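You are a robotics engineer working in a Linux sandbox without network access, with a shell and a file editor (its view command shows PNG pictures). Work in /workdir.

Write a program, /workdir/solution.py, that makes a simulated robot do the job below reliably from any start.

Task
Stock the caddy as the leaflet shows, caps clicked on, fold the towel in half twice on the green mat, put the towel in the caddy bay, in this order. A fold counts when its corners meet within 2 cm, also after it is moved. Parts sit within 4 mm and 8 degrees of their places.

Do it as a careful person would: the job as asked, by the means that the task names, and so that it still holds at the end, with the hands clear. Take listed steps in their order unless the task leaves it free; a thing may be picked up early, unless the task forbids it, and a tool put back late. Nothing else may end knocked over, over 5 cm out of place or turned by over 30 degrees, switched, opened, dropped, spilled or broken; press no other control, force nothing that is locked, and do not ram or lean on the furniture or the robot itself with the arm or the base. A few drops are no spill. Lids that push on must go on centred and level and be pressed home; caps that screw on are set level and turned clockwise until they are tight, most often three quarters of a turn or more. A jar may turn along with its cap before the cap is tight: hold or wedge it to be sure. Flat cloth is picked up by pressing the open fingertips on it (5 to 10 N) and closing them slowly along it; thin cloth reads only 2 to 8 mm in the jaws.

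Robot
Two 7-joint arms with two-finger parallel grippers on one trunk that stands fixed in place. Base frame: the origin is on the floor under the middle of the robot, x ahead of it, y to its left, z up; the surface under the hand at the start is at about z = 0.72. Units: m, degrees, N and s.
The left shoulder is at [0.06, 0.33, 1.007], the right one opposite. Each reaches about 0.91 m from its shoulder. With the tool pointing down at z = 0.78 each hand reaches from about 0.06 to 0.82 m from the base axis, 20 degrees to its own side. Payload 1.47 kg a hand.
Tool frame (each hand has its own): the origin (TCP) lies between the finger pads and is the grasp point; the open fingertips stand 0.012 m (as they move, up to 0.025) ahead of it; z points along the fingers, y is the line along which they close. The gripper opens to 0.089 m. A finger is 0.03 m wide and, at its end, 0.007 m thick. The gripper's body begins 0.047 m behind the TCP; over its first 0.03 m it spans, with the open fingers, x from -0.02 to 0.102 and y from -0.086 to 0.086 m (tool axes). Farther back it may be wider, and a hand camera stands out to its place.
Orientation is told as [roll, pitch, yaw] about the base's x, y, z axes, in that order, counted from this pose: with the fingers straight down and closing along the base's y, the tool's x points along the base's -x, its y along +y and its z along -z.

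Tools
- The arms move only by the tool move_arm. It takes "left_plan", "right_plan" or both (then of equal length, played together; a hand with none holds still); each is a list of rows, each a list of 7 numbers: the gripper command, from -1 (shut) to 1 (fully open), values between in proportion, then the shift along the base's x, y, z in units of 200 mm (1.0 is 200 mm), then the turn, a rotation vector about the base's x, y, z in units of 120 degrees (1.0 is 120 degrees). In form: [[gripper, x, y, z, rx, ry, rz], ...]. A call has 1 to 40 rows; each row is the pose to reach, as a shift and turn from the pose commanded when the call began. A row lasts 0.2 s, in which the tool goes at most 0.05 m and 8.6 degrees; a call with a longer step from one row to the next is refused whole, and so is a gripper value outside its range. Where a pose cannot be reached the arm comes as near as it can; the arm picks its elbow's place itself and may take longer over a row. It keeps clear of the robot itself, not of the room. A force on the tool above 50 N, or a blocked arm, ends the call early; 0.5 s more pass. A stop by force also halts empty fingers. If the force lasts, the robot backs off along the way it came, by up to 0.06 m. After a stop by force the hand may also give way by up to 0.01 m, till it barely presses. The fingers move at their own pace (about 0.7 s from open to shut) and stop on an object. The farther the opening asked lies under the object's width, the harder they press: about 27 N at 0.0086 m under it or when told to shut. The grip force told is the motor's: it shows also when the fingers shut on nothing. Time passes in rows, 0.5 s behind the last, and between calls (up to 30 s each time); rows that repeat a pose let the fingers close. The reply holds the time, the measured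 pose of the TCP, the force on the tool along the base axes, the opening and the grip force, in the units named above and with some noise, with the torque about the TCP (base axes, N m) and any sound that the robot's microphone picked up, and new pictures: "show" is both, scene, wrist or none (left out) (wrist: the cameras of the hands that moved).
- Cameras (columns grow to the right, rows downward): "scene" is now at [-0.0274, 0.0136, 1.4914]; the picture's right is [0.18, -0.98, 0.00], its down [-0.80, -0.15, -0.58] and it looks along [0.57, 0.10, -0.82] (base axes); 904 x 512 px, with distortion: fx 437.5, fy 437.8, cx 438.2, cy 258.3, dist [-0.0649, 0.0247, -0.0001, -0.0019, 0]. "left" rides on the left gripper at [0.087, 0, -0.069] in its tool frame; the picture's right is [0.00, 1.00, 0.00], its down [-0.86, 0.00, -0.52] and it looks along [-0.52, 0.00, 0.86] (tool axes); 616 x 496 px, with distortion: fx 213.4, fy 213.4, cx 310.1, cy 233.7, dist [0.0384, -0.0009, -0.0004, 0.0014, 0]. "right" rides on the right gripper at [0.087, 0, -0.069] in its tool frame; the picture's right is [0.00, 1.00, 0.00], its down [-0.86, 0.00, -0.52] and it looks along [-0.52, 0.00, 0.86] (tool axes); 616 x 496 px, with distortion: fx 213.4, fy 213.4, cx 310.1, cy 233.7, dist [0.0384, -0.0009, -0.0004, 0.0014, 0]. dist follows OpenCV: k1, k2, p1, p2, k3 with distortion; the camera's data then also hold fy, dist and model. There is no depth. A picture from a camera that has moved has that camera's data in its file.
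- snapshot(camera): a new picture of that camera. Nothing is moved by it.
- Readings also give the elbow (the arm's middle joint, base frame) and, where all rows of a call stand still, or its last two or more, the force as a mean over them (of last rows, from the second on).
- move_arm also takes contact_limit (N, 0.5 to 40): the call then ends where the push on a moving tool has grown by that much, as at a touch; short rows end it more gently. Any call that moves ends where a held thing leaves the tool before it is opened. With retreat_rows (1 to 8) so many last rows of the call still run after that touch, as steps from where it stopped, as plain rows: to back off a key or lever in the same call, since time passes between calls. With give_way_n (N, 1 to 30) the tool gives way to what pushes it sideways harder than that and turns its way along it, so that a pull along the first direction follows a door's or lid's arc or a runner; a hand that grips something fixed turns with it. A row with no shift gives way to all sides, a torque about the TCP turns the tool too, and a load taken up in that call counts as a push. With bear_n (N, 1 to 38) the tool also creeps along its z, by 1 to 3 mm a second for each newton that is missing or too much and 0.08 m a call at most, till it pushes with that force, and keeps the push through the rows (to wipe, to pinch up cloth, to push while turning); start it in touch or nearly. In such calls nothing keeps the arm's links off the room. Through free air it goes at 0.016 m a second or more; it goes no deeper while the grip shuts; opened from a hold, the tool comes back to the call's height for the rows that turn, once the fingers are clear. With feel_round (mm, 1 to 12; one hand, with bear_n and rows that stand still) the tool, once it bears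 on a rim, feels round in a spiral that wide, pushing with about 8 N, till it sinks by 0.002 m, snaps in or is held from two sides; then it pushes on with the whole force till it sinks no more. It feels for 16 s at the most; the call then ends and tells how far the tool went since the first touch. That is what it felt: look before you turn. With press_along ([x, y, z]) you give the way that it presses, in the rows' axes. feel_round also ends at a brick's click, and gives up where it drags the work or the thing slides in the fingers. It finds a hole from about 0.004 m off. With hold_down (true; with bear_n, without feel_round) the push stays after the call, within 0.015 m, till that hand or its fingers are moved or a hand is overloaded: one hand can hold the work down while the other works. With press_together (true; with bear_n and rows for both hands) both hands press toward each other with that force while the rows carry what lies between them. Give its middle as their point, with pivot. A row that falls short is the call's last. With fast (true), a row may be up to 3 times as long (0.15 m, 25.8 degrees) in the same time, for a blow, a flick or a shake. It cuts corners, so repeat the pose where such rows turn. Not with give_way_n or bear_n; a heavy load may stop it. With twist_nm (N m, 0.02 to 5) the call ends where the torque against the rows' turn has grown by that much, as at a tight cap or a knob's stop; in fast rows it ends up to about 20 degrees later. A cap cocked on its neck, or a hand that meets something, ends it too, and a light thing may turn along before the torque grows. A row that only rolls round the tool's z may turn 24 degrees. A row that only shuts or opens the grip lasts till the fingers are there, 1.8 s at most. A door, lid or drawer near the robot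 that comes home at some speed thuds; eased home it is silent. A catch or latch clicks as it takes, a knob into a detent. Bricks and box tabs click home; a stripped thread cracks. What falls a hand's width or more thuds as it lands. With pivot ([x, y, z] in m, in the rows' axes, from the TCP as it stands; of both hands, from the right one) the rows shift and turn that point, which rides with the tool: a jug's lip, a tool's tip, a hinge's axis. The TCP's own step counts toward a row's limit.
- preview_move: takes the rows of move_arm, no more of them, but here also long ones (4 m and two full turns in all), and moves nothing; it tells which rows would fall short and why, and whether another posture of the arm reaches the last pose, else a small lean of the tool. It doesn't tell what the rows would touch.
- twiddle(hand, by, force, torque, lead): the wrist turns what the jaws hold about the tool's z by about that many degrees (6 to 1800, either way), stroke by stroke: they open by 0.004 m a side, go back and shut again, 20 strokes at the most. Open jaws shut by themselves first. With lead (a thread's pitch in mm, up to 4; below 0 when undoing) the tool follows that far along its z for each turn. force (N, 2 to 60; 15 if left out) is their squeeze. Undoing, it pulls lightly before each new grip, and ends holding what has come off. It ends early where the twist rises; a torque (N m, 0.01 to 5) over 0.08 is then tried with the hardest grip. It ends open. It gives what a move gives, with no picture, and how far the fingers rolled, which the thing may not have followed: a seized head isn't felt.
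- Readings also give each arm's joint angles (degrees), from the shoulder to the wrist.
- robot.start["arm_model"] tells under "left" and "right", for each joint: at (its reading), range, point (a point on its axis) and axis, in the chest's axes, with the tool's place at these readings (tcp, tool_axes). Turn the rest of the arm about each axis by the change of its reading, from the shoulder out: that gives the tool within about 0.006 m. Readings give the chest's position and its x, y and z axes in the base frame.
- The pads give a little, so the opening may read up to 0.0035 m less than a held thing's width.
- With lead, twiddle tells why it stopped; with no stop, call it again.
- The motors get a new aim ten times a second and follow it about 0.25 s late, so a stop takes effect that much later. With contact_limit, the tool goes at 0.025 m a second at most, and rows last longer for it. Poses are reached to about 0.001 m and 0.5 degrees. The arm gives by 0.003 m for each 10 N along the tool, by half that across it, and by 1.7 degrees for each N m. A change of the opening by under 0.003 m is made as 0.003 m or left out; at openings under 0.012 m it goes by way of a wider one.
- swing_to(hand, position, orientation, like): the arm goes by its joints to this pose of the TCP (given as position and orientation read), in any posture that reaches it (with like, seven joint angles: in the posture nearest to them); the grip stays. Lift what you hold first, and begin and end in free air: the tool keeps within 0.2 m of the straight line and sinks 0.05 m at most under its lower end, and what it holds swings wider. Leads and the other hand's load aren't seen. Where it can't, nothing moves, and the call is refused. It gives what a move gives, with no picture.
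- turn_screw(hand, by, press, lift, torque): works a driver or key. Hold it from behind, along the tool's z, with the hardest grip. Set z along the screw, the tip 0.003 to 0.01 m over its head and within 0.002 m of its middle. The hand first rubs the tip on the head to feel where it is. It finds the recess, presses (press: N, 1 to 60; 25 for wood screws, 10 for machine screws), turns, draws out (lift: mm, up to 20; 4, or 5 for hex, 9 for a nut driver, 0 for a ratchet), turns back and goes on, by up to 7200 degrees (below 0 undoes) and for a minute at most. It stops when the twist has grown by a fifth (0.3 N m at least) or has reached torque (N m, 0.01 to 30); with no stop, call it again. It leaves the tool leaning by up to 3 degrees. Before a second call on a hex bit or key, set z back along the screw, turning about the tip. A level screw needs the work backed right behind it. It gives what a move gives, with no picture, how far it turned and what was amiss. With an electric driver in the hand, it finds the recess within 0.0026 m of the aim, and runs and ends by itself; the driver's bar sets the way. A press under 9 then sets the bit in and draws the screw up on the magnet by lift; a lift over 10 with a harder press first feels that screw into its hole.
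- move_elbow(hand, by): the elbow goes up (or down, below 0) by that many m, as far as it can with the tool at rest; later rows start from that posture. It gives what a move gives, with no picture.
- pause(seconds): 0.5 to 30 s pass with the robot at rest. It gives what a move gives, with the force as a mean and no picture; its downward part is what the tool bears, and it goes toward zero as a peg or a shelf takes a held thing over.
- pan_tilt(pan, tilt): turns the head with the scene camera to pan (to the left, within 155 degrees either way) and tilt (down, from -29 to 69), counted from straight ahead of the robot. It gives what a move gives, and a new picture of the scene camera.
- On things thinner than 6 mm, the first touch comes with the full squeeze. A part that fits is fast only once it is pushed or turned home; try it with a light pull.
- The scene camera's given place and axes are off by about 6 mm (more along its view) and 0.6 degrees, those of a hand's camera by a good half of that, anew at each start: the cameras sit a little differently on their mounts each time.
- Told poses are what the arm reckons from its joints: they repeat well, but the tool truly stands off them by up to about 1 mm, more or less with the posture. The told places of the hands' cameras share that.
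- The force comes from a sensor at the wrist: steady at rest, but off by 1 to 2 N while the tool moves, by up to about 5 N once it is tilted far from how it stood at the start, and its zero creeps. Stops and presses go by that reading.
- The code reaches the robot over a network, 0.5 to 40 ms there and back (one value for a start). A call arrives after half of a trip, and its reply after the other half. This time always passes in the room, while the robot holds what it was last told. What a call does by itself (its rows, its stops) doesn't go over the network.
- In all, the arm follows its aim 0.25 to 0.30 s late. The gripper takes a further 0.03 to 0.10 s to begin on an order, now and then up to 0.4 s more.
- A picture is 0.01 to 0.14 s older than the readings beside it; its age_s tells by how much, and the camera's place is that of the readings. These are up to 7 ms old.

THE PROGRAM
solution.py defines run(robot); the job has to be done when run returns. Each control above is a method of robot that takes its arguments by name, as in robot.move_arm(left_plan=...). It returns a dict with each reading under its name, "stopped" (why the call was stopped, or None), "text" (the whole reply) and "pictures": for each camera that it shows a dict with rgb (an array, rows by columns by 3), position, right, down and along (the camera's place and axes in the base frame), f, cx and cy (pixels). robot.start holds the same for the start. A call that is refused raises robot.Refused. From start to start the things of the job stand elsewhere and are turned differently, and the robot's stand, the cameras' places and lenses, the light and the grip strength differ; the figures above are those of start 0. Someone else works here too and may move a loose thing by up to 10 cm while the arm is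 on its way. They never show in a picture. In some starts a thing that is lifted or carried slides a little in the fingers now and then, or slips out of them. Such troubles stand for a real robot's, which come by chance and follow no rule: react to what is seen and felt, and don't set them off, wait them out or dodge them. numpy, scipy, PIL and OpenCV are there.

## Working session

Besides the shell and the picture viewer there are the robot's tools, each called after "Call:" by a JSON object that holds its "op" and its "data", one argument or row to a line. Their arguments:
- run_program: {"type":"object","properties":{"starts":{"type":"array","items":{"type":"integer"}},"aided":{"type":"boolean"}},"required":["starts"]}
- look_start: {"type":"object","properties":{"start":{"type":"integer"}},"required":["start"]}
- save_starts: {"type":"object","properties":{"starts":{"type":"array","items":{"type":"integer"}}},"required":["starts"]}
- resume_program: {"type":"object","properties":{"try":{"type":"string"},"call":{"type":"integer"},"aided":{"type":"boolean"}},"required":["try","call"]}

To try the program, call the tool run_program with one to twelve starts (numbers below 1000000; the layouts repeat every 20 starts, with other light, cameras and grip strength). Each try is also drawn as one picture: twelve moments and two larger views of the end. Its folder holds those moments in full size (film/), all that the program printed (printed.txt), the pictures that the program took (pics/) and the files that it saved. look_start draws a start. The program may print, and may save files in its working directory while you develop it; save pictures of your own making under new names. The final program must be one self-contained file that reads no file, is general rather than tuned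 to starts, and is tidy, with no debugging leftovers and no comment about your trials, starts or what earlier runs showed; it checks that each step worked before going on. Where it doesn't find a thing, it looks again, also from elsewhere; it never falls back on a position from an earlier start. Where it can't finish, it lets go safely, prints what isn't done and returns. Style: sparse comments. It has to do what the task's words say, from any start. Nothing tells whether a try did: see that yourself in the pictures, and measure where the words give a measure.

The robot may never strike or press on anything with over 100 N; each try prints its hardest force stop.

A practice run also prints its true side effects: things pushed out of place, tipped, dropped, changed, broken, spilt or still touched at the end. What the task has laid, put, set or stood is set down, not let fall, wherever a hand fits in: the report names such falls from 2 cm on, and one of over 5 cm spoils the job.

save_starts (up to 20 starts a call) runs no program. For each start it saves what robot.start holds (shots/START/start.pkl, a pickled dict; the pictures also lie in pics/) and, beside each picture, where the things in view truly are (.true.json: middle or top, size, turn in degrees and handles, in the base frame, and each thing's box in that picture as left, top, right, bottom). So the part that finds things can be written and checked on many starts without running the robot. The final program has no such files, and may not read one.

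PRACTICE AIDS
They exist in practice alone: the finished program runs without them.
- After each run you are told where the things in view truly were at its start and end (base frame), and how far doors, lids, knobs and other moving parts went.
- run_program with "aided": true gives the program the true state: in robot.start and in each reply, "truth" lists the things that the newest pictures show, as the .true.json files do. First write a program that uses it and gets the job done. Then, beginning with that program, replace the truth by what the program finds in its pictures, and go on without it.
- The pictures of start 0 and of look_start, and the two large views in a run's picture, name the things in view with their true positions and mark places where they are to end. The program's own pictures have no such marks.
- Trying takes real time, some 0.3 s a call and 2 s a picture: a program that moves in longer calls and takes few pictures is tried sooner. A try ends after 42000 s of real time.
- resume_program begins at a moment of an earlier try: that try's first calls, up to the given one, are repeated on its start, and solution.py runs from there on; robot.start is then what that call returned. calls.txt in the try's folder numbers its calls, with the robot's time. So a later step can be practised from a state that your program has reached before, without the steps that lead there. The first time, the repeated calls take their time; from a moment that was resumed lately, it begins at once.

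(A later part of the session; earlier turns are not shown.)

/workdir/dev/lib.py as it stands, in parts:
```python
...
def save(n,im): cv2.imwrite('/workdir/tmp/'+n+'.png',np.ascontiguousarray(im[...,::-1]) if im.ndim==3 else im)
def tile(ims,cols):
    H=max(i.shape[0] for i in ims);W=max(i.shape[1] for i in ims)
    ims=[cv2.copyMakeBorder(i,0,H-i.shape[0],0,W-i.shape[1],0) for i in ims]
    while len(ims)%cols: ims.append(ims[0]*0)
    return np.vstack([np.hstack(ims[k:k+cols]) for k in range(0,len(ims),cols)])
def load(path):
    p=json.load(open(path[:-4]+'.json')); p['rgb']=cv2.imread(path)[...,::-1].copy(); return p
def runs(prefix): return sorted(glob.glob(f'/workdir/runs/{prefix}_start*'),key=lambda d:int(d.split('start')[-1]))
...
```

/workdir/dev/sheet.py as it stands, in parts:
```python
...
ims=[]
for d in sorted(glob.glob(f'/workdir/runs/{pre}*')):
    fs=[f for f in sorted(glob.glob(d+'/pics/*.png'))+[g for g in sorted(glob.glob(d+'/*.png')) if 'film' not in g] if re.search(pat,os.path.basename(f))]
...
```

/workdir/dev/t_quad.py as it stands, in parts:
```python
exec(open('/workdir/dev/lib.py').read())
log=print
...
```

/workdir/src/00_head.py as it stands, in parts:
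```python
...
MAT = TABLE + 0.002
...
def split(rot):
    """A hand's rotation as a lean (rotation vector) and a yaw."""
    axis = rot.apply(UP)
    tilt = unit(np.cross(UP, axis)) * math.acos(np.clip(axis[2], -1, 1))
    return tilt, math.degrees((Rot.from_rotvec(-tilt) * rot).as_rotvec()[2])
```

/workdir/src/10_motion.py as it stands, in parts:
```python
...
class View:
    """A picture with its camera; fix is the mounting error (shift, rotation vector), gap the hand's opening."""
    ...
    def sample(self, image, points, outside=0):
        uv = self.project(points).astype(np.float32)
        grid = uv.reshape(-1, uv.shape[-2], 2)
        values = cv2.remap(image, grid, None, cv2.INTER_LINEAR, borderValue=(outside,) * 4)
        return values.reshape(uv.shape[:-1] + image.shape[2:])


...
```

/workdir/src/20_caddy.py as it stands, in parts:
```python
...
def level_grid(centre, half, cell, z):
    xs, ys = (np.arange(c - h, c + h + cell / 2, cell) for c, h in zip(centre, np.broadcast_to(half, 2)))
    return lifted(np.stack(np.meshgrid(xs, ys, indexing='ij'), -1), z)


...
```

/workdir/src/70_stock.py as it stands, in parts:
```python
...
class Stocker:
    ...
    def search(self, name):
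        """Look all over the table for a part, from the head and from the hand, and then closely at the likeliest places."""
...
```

View /workdir/tmp/a.png

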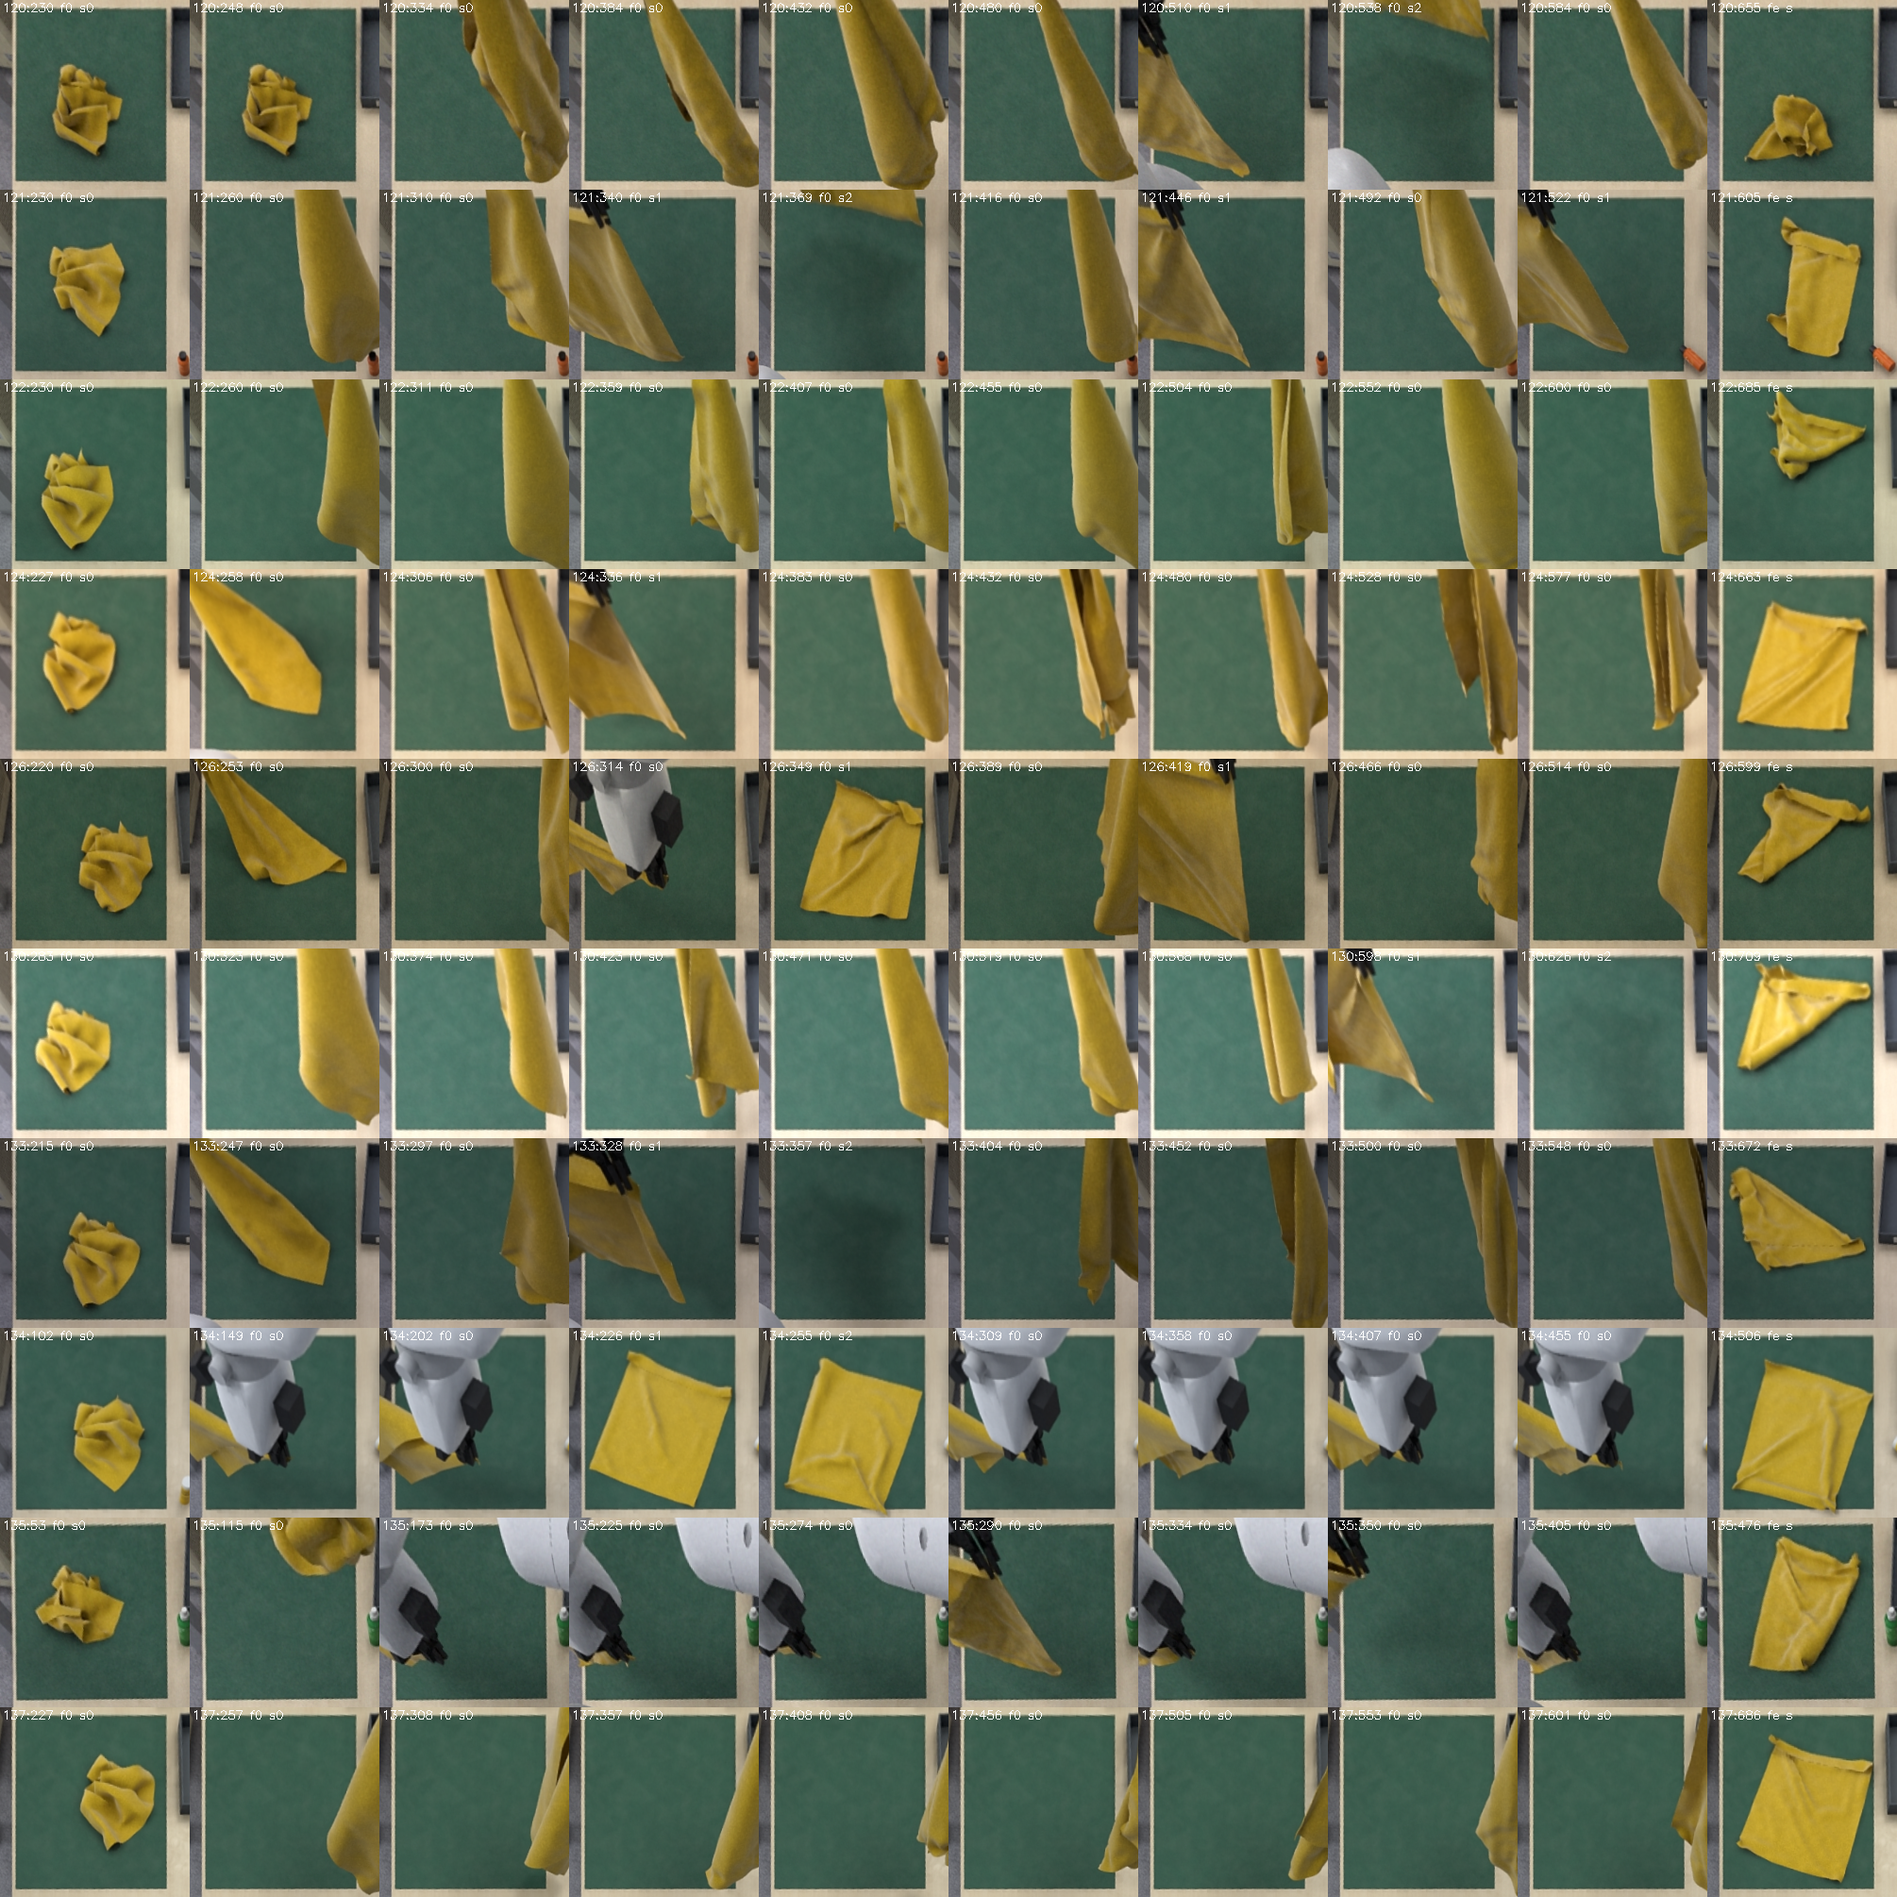

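```bash
cd /workdir && cat runs/032_start122/pics/248_scene.json | cut -c1-600; echo; grep -c . runs/032_start122/calls.txt; grep -c snapshot runs/032_start122/calls.txt; ls runs/032_start122/pics/*.png | wc -l; head -5 runs/032_start122/calls.txt; ls runs/032_start122/pics | head -12
```

```text
{"position": [-0.0257, 0.0022, 1.4918], "right": [0.0291, -0.9996, 0.0], "down": [-0.8108, -0.0236, -0.5848], "along": [0.5846, 0.017, -0.8112], "f": 452.8, "cx": 438.2, "cy": 258.3, "fy": 453.1, "dist": [-0.0649, 0.0247, -0.0001, -0.0019, 0], "model": "radial", "age_s": 0.037}

645
137
140
1 2.9 s swing_to
2 6.0 s swing_to
3 6.0 s snapshot
4 10.2 s swing_to
5 11.8 s move_arm
000_left.json
000_left.png
000_right.json
000_right.png
000_scene.json
000_scene.png
004_scene.json
004_scene.png
008_right.json
008_right.png
010_right.json
010_right.png
```

```bash
cd /workdir && cat >> dev/lib.py <<'E'
def pictures(d):
    """(call, time, camera, file) of each snapshot of a run"""
    calls=[l.split() for l in open(d+'/calls.txt') if l[0].isdigit()]
    fs=sorted((f for f in glob.glob(d+'/pics/*.png') if not os.path.basename(f).startswith('000_')),key=lambda f:int(os.path.basename(f).split('_')[0]))
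    snaps=[c for c in calls if c[3]=='snapshot'][-len(fs):]
    return [(int(c[0]),float(c[1]),f.split('_')[-1][:-4],f) for c,f in zip(snaps,fs)]
E
cat > dev/steps.py <<'E'
#!/usr/bin/env python3
# steps.py run : scene picture at each STEP of every start
exec(open('/workdir/dev/lib.py').read())
rows=[]; cell=float(sys.argv[2]) if len(sys.argv)>2 else .0026
for d in runs(sys.argv[1]):
    if not os.path.exists(d+'/states.pkl'): continue
    St=pickle.load(open(d+'/states.pkl','rb')); P=[p for p in pictures(d) if p[2]=='scene']
    ims=[]
    for s in St+[None]:
        n,t,_,f=next(p for p in P if p[1]>=s['t']-0.11) if s else P[-1]
        s=s or dict(St[-1],folds='e',smoothed='')
        v=View(load(f),np.array(s['fix']['scene']))
        g=level_grid(np.array(s['mat'][:2])+[0,-.01],(.25,.25),cell,MAT)[::-1,::-1]
        im=np.ascontiguousarray(v.sample(v.rgb,g)); cv2.putText(im,f"{d.split('start')[-1]}:c{n} f{s['folds']} s{s['smoothed']}",(2,12),0,0.42,(255,255,255),1); ims.append(im)
    rows.append(ims)
n=max(map(len,rows)); save('a',tile([r[k] if k<len(r) else r[0]*0 for r in rows for k in range(n)],n))
E
cat > dev/tsheet.py <<'E'
#!/usr/bin/env python3
# tsheet.py run cols scale camera-regex t0 t1 : pictures between two robot times
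exec(open('/workdir/dev/lib.py').read())
pre,cols,sc,pat,t0,t1=sys.argv[1],int(sys.argv[2]),float(sys.argv[3]),sys.argv[4],float(sys.argv[5]),float(sys.argv[6])
ims=[]
for d in sorted(glob.glob(f'/workdir/runs/{pre}*')):
    for n,t,cam,f in pictures(d):
        if t0<=t<=t1 and re.search(pat,cam):
            im=cv2.imread(f)[...,::-1]
            if cam=='scene': im=cv2.resize(im[40:412,120:582],(616,496))
            im=cv2.resize(im,None,fx=sc,fy=sc,interpolation=cv2.INTER_AREA if sc<1 else cv2.INTER_CUBIC)
            cv2.putText(im,f"{d.split('start')[-1]}:c{n} t{t:.0f} {cam}",(4,14),0,0.45,(255,0,0),1); ims.append(im)
save('a',tile(ims,cols)); print(len(ims))
E
python3 dev/steps.py 032
```

```text
(no output)
```

View /workdir/tmp/a.png

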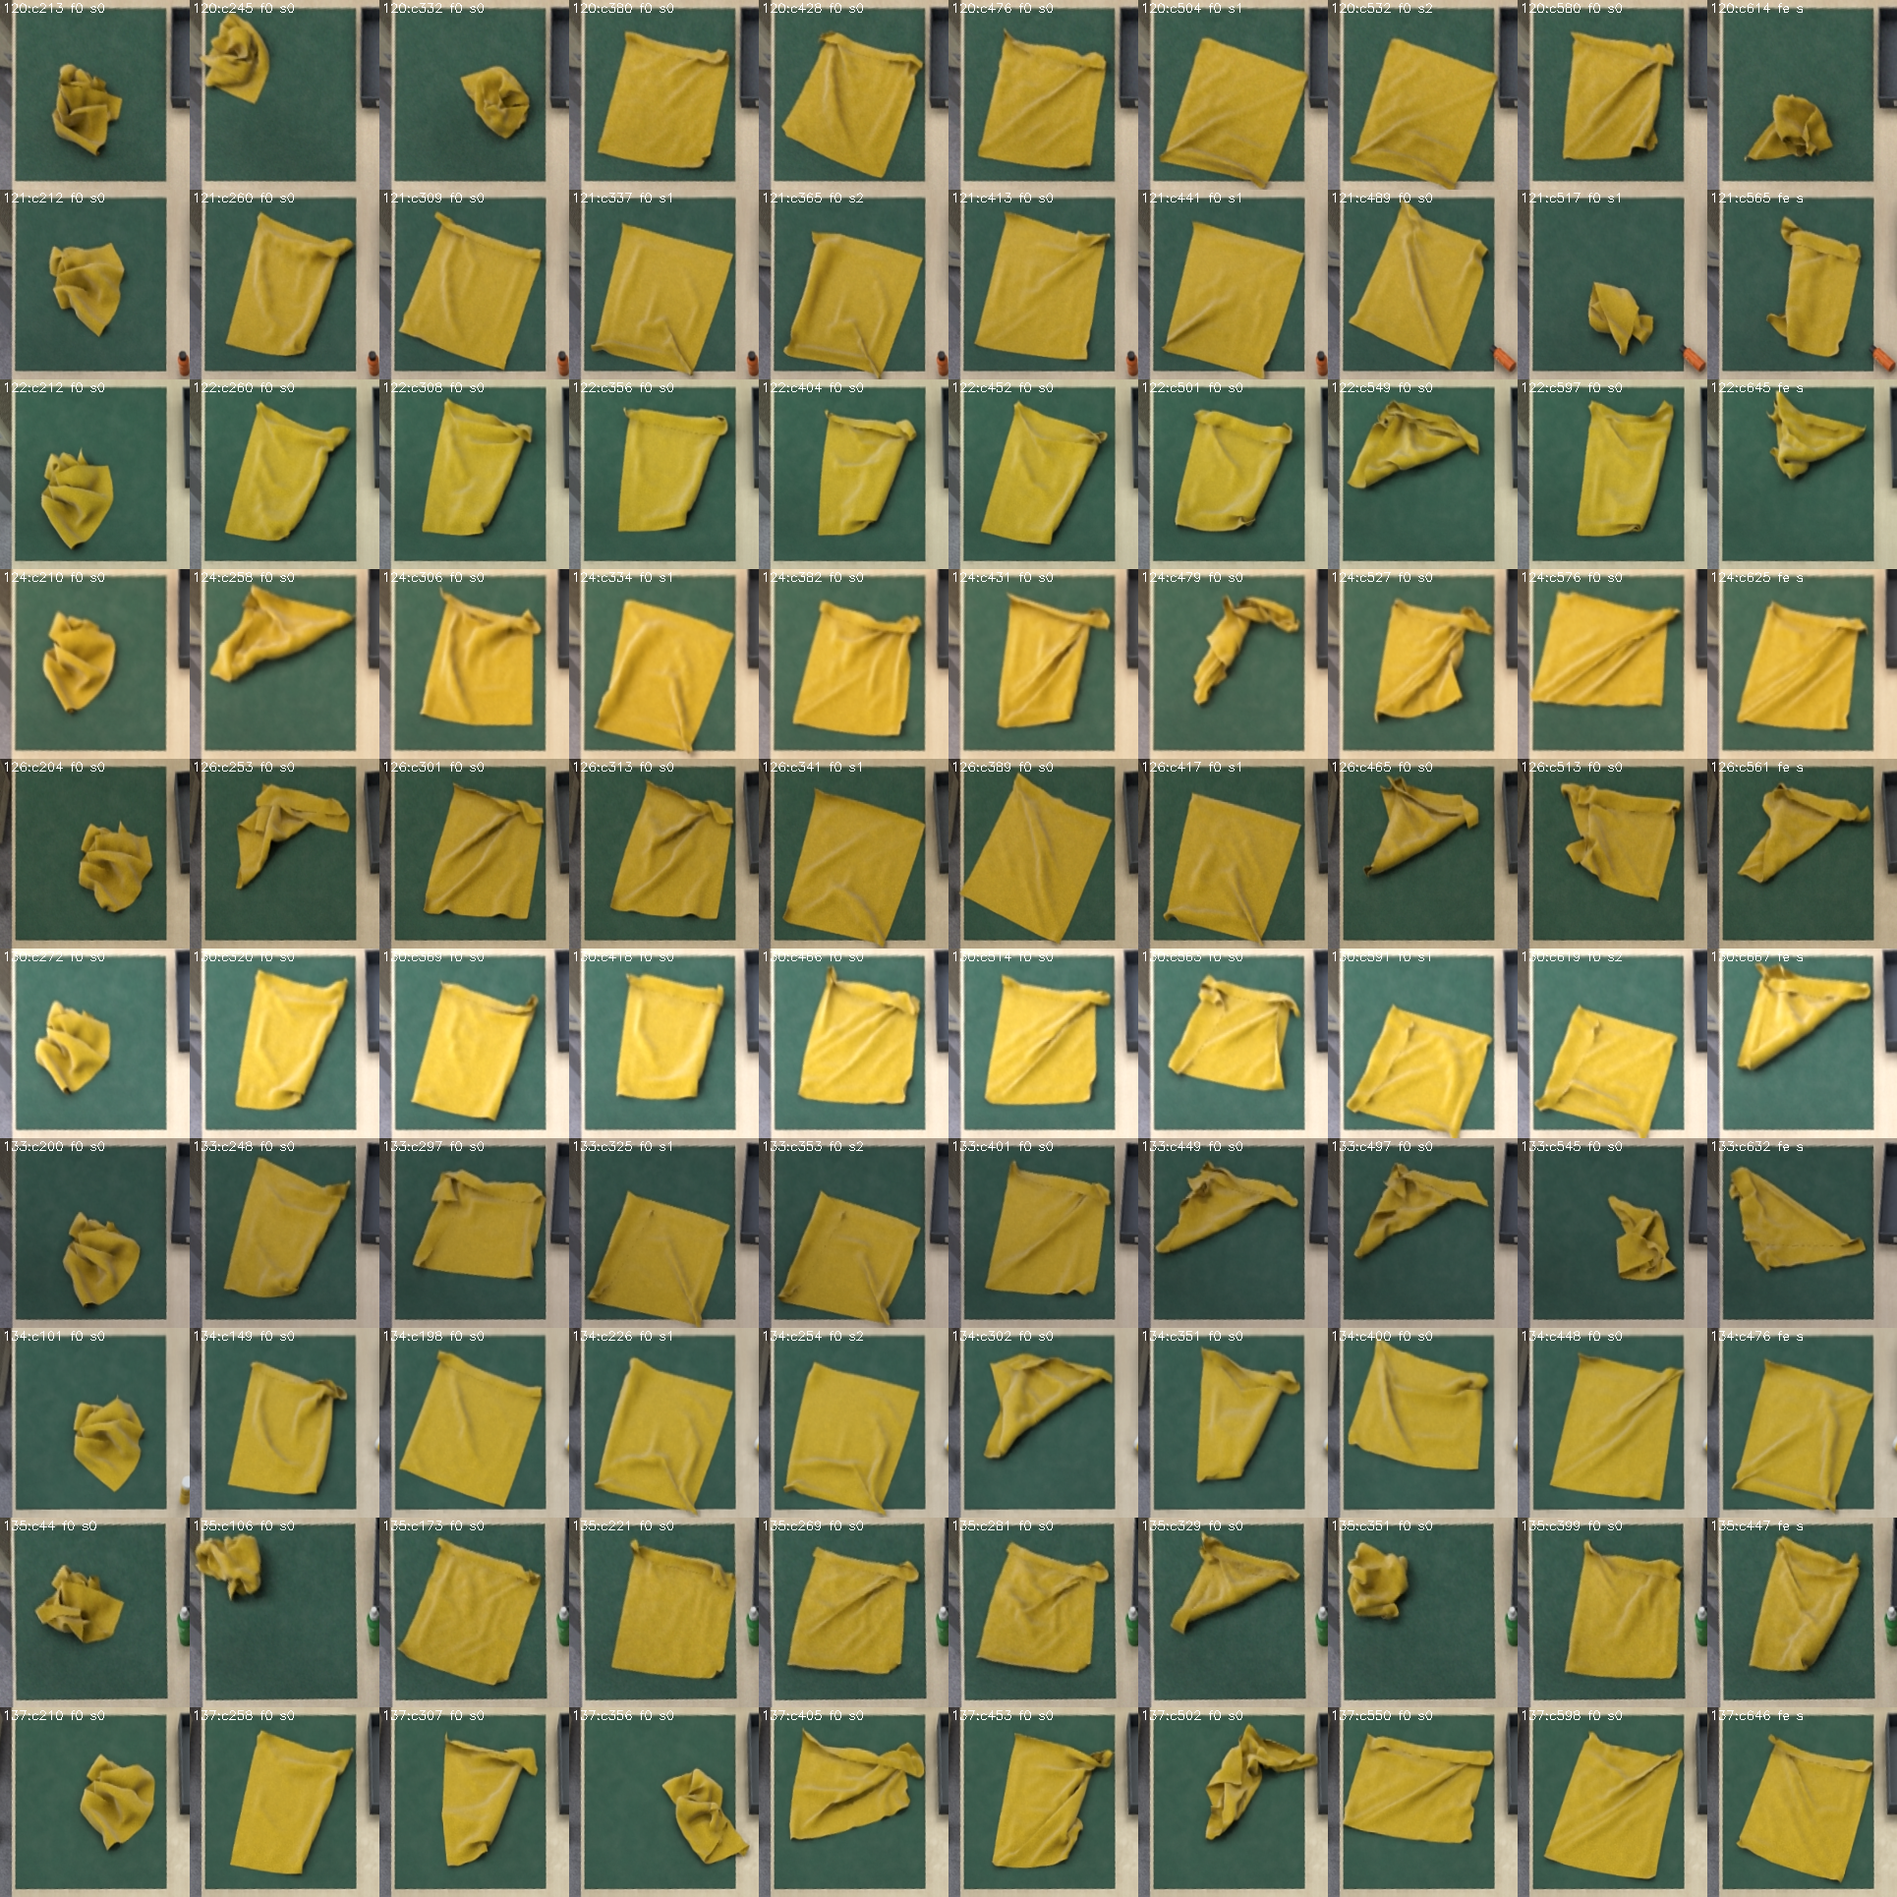

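```bash
cd /workdir; wc -l src/*.py dev/dbg.py; cat src/00_head.py src/10_motion.py
```

```text
   67 src/00_head.py
  185 src/10_motion.py
  139 src/20_caddy.py
  293 src/30_parts.py
   81 src/35_grips.py
  153 src/40_mat.py
   67 src/50_cloth.py
  364 src/60_towel.py
  343 src/70_stock.py
  111 dev/dbg.py
 1803 total
"""Stock the cleaning caddy, fold the towel twice on the mat and lay it in the caddy's bay."""
import functools
import itertools
import math

import cv2
import numpy as np
from scipy import ndimage, optimize, stats
from scipy.spatial.transform import Rotation as Rot

TABLE = 0.72
MAT = TABLE + 0.002
HANDS = ('left', 'right')
SIDES = {'left': 1, 'right': -1}
FULL = 0.089
TOOL_AT_REST = np.diag([-1.0, 1.0, -1.0])
UP = np.array([0.0, 0.0, 1.0])


class Failed(Exception):
    """The job can't be finished."""


class Missed(Exception):
    """A step went wrong, but can be tried again after a fresh look."""


def unit(v):
    return np.asarray(v, float) / max(np.linalg.norm(v), 1e-12)


def at(xy, z):
    return np.array([xy[0], xy[1], z], float)


def heading(v):
    return math.degrees(math.atan2(v[1], v[0]))


def toward(angle):
    return np.array([math.cos(math.radians(angle)), math.sin(math.radians(angle))])


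def wrap(angle):
    return (angle + 180) % 360 - 180


def turn2(angle):
    c, s = toward(angle)
    return np.array([[c, -s], [s, c]])


def attitude(yaw, pitch=0.0):
    return Rot.from_euler('xyz', [0, pitch, yaw], degrees=True)


def lean(tilt, direction):
    """Rotation that swings the fingers by tilt degrees toward a compass direction."""
    return Rot.from_rotvec(at(toward(direction - 90), 0) * math.radians(tilt))


def split(rot):
    """A hand's rotation as a lean (rotation vector) and a yaw."""
    axis = rot.apply(UP)
    tilt = unit(np.cross(UP, axis)) * math.acos(np.clip(axis[2], -1, 1))
    return tilt, math.degrees((Rot.from_rotvec(-tilt) * rot).as_rotvec()[2])


# ---------------------------------------------------------------- cameras and arms

class View:
    """A picture with its camera; fix is the mounting error (shift, rotation vector), gap the hand's opening."""

    def __init__(self, picture, fix=np.zeros(6), gap=None):
        self.picture, self.fix, self.gap = picture, fix, gap
        self.rgb = picture['rgb']
        axes = np.array([picture['right'], picture['down'], picture['along']], float)
        self.pos = np.array(picture['position'], float) + fix[:3] @ axes
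        self.axes = Rot.from_rotvec(fix[3:]).as_matrix() @ axes
        self.f = np.array([picture['f'], picture.get('fy', picture['f'])], float)
        self.centre = np.array([picture['cx'], picture['cy']], float)
        self.dist = np.array(picture.get('dist', np.zeros(5)), float)

    def with_fix(self, fix):
        return View(self.picture, fix, self.gap)

    def project(self, points):
        q = (np.asarray(points, float) - self.pos) @ self.axes.T
        depth = np.maximum(q[..., 2], 1e-6)
        x, y = np.clip(q[..., 0] / depth, -2.2, 2.2), np.clip(q[..., 1] / depth, -2.2, 2.2)
        k1, k2, p1, p2, k3 = self.dist
        r2 = x * x + y * y
        gain = 1 + r2 * (k1 + r2 * (k2 + r2 * k3))
        return np.stack([x * gain + 2 * p1 * x * y + p2 * (r2 + 2 * x * x),
                         y * gain + 2 * p2 * x * y + p1 * (r2 + 2 * y * y)], -1) * self.f + self.centre

    def rays(self, pixels):
        pixels = np.asarray(pixels, float)
        lens = np.array([[self.f[0], 0, self.centre[0]], [0, self.f[1], self.centre[1]], [0, 0, 1]])
        flat = cv2.undistortPointsIter(pixels.reshape(-1, 1, 2), lens, self.dist, None, None, (3, 20, 1e-9))
        rays = np.c_[flat.reshape(-1, 2), np.ones(len(flat))] @ self.axes
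        return (rays / np.linalg.norm(rays, axis=1)[:, None]).reshape(pixels.shape[:-1] + (3,))

    def on_level(self, pixels, z):
        rays = self.rays(pixels)
        return self.pos + rays * ((z - self.pos[2]) / rays[..., 2])[..., None]

    def sample(self, image, points, outside=0):
        uv = self.project(points).astype(np.float32)
        grid = uv.reshape(-1, uv.shape[-2], 2)
        values = cv2.remap(image, grid, None, cv2.INTER_LINEAR, borderValue=(outside,) * 4)
        return values.reshape(uv.shape[:-1] + image.shape[2:])


class Chain:
    """Kinematics of one arm."""

    def __init__(self, model, chest):
        self.at = np.radians(model['at'])
        self.low, self.high = np.radians(model['range']).T
        self.points = np.array(model['point']) + chest
        self.axes = np.array([unit(a) for a in model['axis']])
        self.skews = np.array([np.cross(np.eye(3), a) for a in self.axes])
        self.tcp = np.array(model['tcp']) + chest
        self.tool = Rot.from_matrix(np.array(model['tool_axes']).T).as_matrix()
        self.shoulder = self.points[0]
        self.side = np.sign(self.shoulder[1])

    def forward(self, joints):
        rot, shift, points, axes = np.eye(3), np.zeros(3), [], []
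        for axis, skew, point, angle in zip(self.axes, self.skews, self.points, joints - self.at):
            points.append(rot @ point + shift)
            axes.append(rot @ axis)
            step = np.eye(3) + math.sin(angle) * skew + (1 - math.cos(angle)) * skew @ skew
            shift = shift + rot @ (point - step @ point)
            rot = rot @ step
        return rot @ self.tcp + shift, rot @ self.tool, np.array(points), np.array(axes)

    def wrist(self, pos, rot):
        return pos + rot.apply([0, 0, 0.245])

    def twist(self, pos, rot):
        """Rough angle of the last joint with the elbow up."""
        return wrap(180 + self.side * (split(rot)[1] - heading(self.wrist(pos, rot) - self.shoulder)))

    def posture(self, pos, rot, elbow=0.0, bent=30.0):
        """Joint angles for a pose with joint 3 held at elbow degrees, or None."""
        first = -self.side * heading(self.wrist(pos, rot) - self.shoulder)
        joints = np.radians([first - 0.8 * elbow, 30, elbow, 85, 0, 60, self.twist(pos, rot)])
        aim, free = rot.as_matrix() @ TOOL_AT_REST, [0, 1, 3, 4, 5, 6]
        for _ in range(30):
            tcp, tool, points, axes = self.forward(joints)
            error = np.r_[pos - tcp, 0.3 * cv2.Rodrigues(aim @ tool.T)[0].ravel()]
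            if np.linalg.norm(error) < 3e-4:
                joints = np.degrees(joints)
                joints[6] = wrap(joints[6])
                inside = np.all((joints > np.degrees(self.low) + 6) & (joints < np.degrees(self.high) - 6))
                return joints if inside and joints[3] > bent else None
            jacobian = np.c_[np.cross(axes, tcp - points), 0.3 * axes].T[:, free]
            step = jacobian.T @ np.linalg.solve(jacobian @ jacobian.T + 1e-4 * np.eye(6), error)
            joints[free] += step * min(1, 0.5 / np.abs(step).max())
        return None


class Arms:
    """Absolute moves on top of the robot's relative rows."""

    def __init__(self, robot):
        self.robot = robot
        self.reply = robot.start
        chest = np.array(self.reply['chest position'])
        self.chain = {h: Chain(robot.start['arm_model'][h], chest) for h in HANDS}
        self.gap = {h: FULL for h in HANDS}
        self.aim = {h: self.pose(h) for h in HANDS}
        self.fix = {name: np.zeros(6) for name in (*HANDS, 'scene')}
        self.short = False
        self.snaps = 0

    def pose(self, hand):
        return (np.array(self.reply[hand + '_position'], float),
                Rot.from_euler('xyz', self.reply[hand + '_orientation'], degrees=True))

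    def force(self, hand):
        return np.array(self.reply[hand + '_force'], float)

    def opening(self, hand):
        return self.reply[hand + '_opening']

    def look(self, camera):
        picture = self.robot.snapshot(camera=camera)['pictures'][camera]
        return View(picture, self.fix[camera], self.opening(camera) if camera in HANDS else None)

    def line(self, hand, pos=None, rot=None, gap=None, step=0.045, count=None, start=None):
        """Rows (position, rotation, gap) along a straight line, turning the way the wrist can."""
        pos0, rot0 = start[:2] if start else self.aim[hand]
        pos = pos0 if pos is None else np.array(pos, float)
        rot = rot0 if rot is None else rot
        gap = (start[2] if start else self.gap[hand]) if gap is None else gap
        (tilt0, yaw0), (tilt, yaw) = split(rot0), split(rot)
        chain = self.chain[hand]
        wanted = chain.side * (chain.twist(pos, rot) - chain.twist(pos0, rot0))
        turn = wrap(yaw - yaw0)
        if abs(turn) > 5:
            turn = wanted + wrap(turn - wanted)
        angle = math.hypot(turn, math.degrees(np.linalg.norm(tilt - tilt0)))
        count = max(count or 1, math.ceil(np.linalg.norm(pos - pos0) / step), math.ceil(angle / 7.5))
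        return [(pos0 + (pos - pos0) * t, Rot.from_rotvec(tilt0 + (tilt - tilt0) * t) * attitude(yaw0 + turn * t), gap)
                for t in np.arange(1, count + 1) / count]

    def play(self, ways, **options):
        """Run the rows of one or both hands; True if all of them ran."""
        count = max(len(way) for way in ways.values())
        ways = {h: list(way) + [way[-1]] * (count - len(way)) for h, way in ways.items()}
        first = 0
        while first < count:
            plans = {h: [[min(1.0, 2 * gap / FULL - 1), *((pos - self.aim[h][0]) / 0.2),
                          *(np.degrees((rot * self.aim[h][1].inv()).as_rotvec()) / 120)]
                         for pos, rot, gap in way[first:first + 40]] for h, way in ways.items()}
            size = min(next((i for i, row in enumerate(plan) if np.linalg.norm(row[4:]) > 1.4), len(plan))
                       for plan in plans.values())
            self.reply = self.robot.move_arm(
                **{h + '_plan': np.array(plan[:size]).tolist() for h, plan in plans.items()}, **options)
            first += size
            self.short = 'out of reach' in self.reply['text']
            self.snaps += 'snap' in self.reply['text'] or 'click' in self.reply['text']
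            astray = self.short or bool(self.reply['stopped'])
            for h, way in ways.items():
                pos, rot, self.gap[h] = way[first - 1]
                drifted = np.linalg.norm(self.force(h)) < 2 and np.linalg.norm(self.pose(h)[0] - pos) > 0.002
                self.aim[h] = self.pose(h) if astray or drifted or 'bear_n' in options else (pos, rot)
            if astray:
                return False
        return True

    def move(self, hand, pos=None, rot=None, gap=None, step=0.045, count=None, **options):
        return self.play({hand: self.line(hand, pos, rot, gap, step, count)}, **options)

    def swing(self, hand, pos, rot):
        """Go by the joints to a pose in free air, in a known posture."""
        postures = (self.chain[hand].posture(pos, rot, elbow) for elbow in (0, -20, 20))
        joints = next((joints for joints in postures if joints is not None), None)
        if joints is None:
            return False
        try:
            self.reply = self.robot.swing_to(hand=hand, position=[float(v) for v in pos], like=joints.tolist(),
                                             orientation=rot.as_euler('xyz', degrees=True).tolist())
        except self.robot.Refused:
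            return False
        arrived = np.linalg.norm(self.pose(hand)[0] - pos) < 0.004 and not self.reply['stopped']
        self.aim[hand] = (np.array(pos, float), rot) if arrived else self.pose(hand)
        return arrived
```

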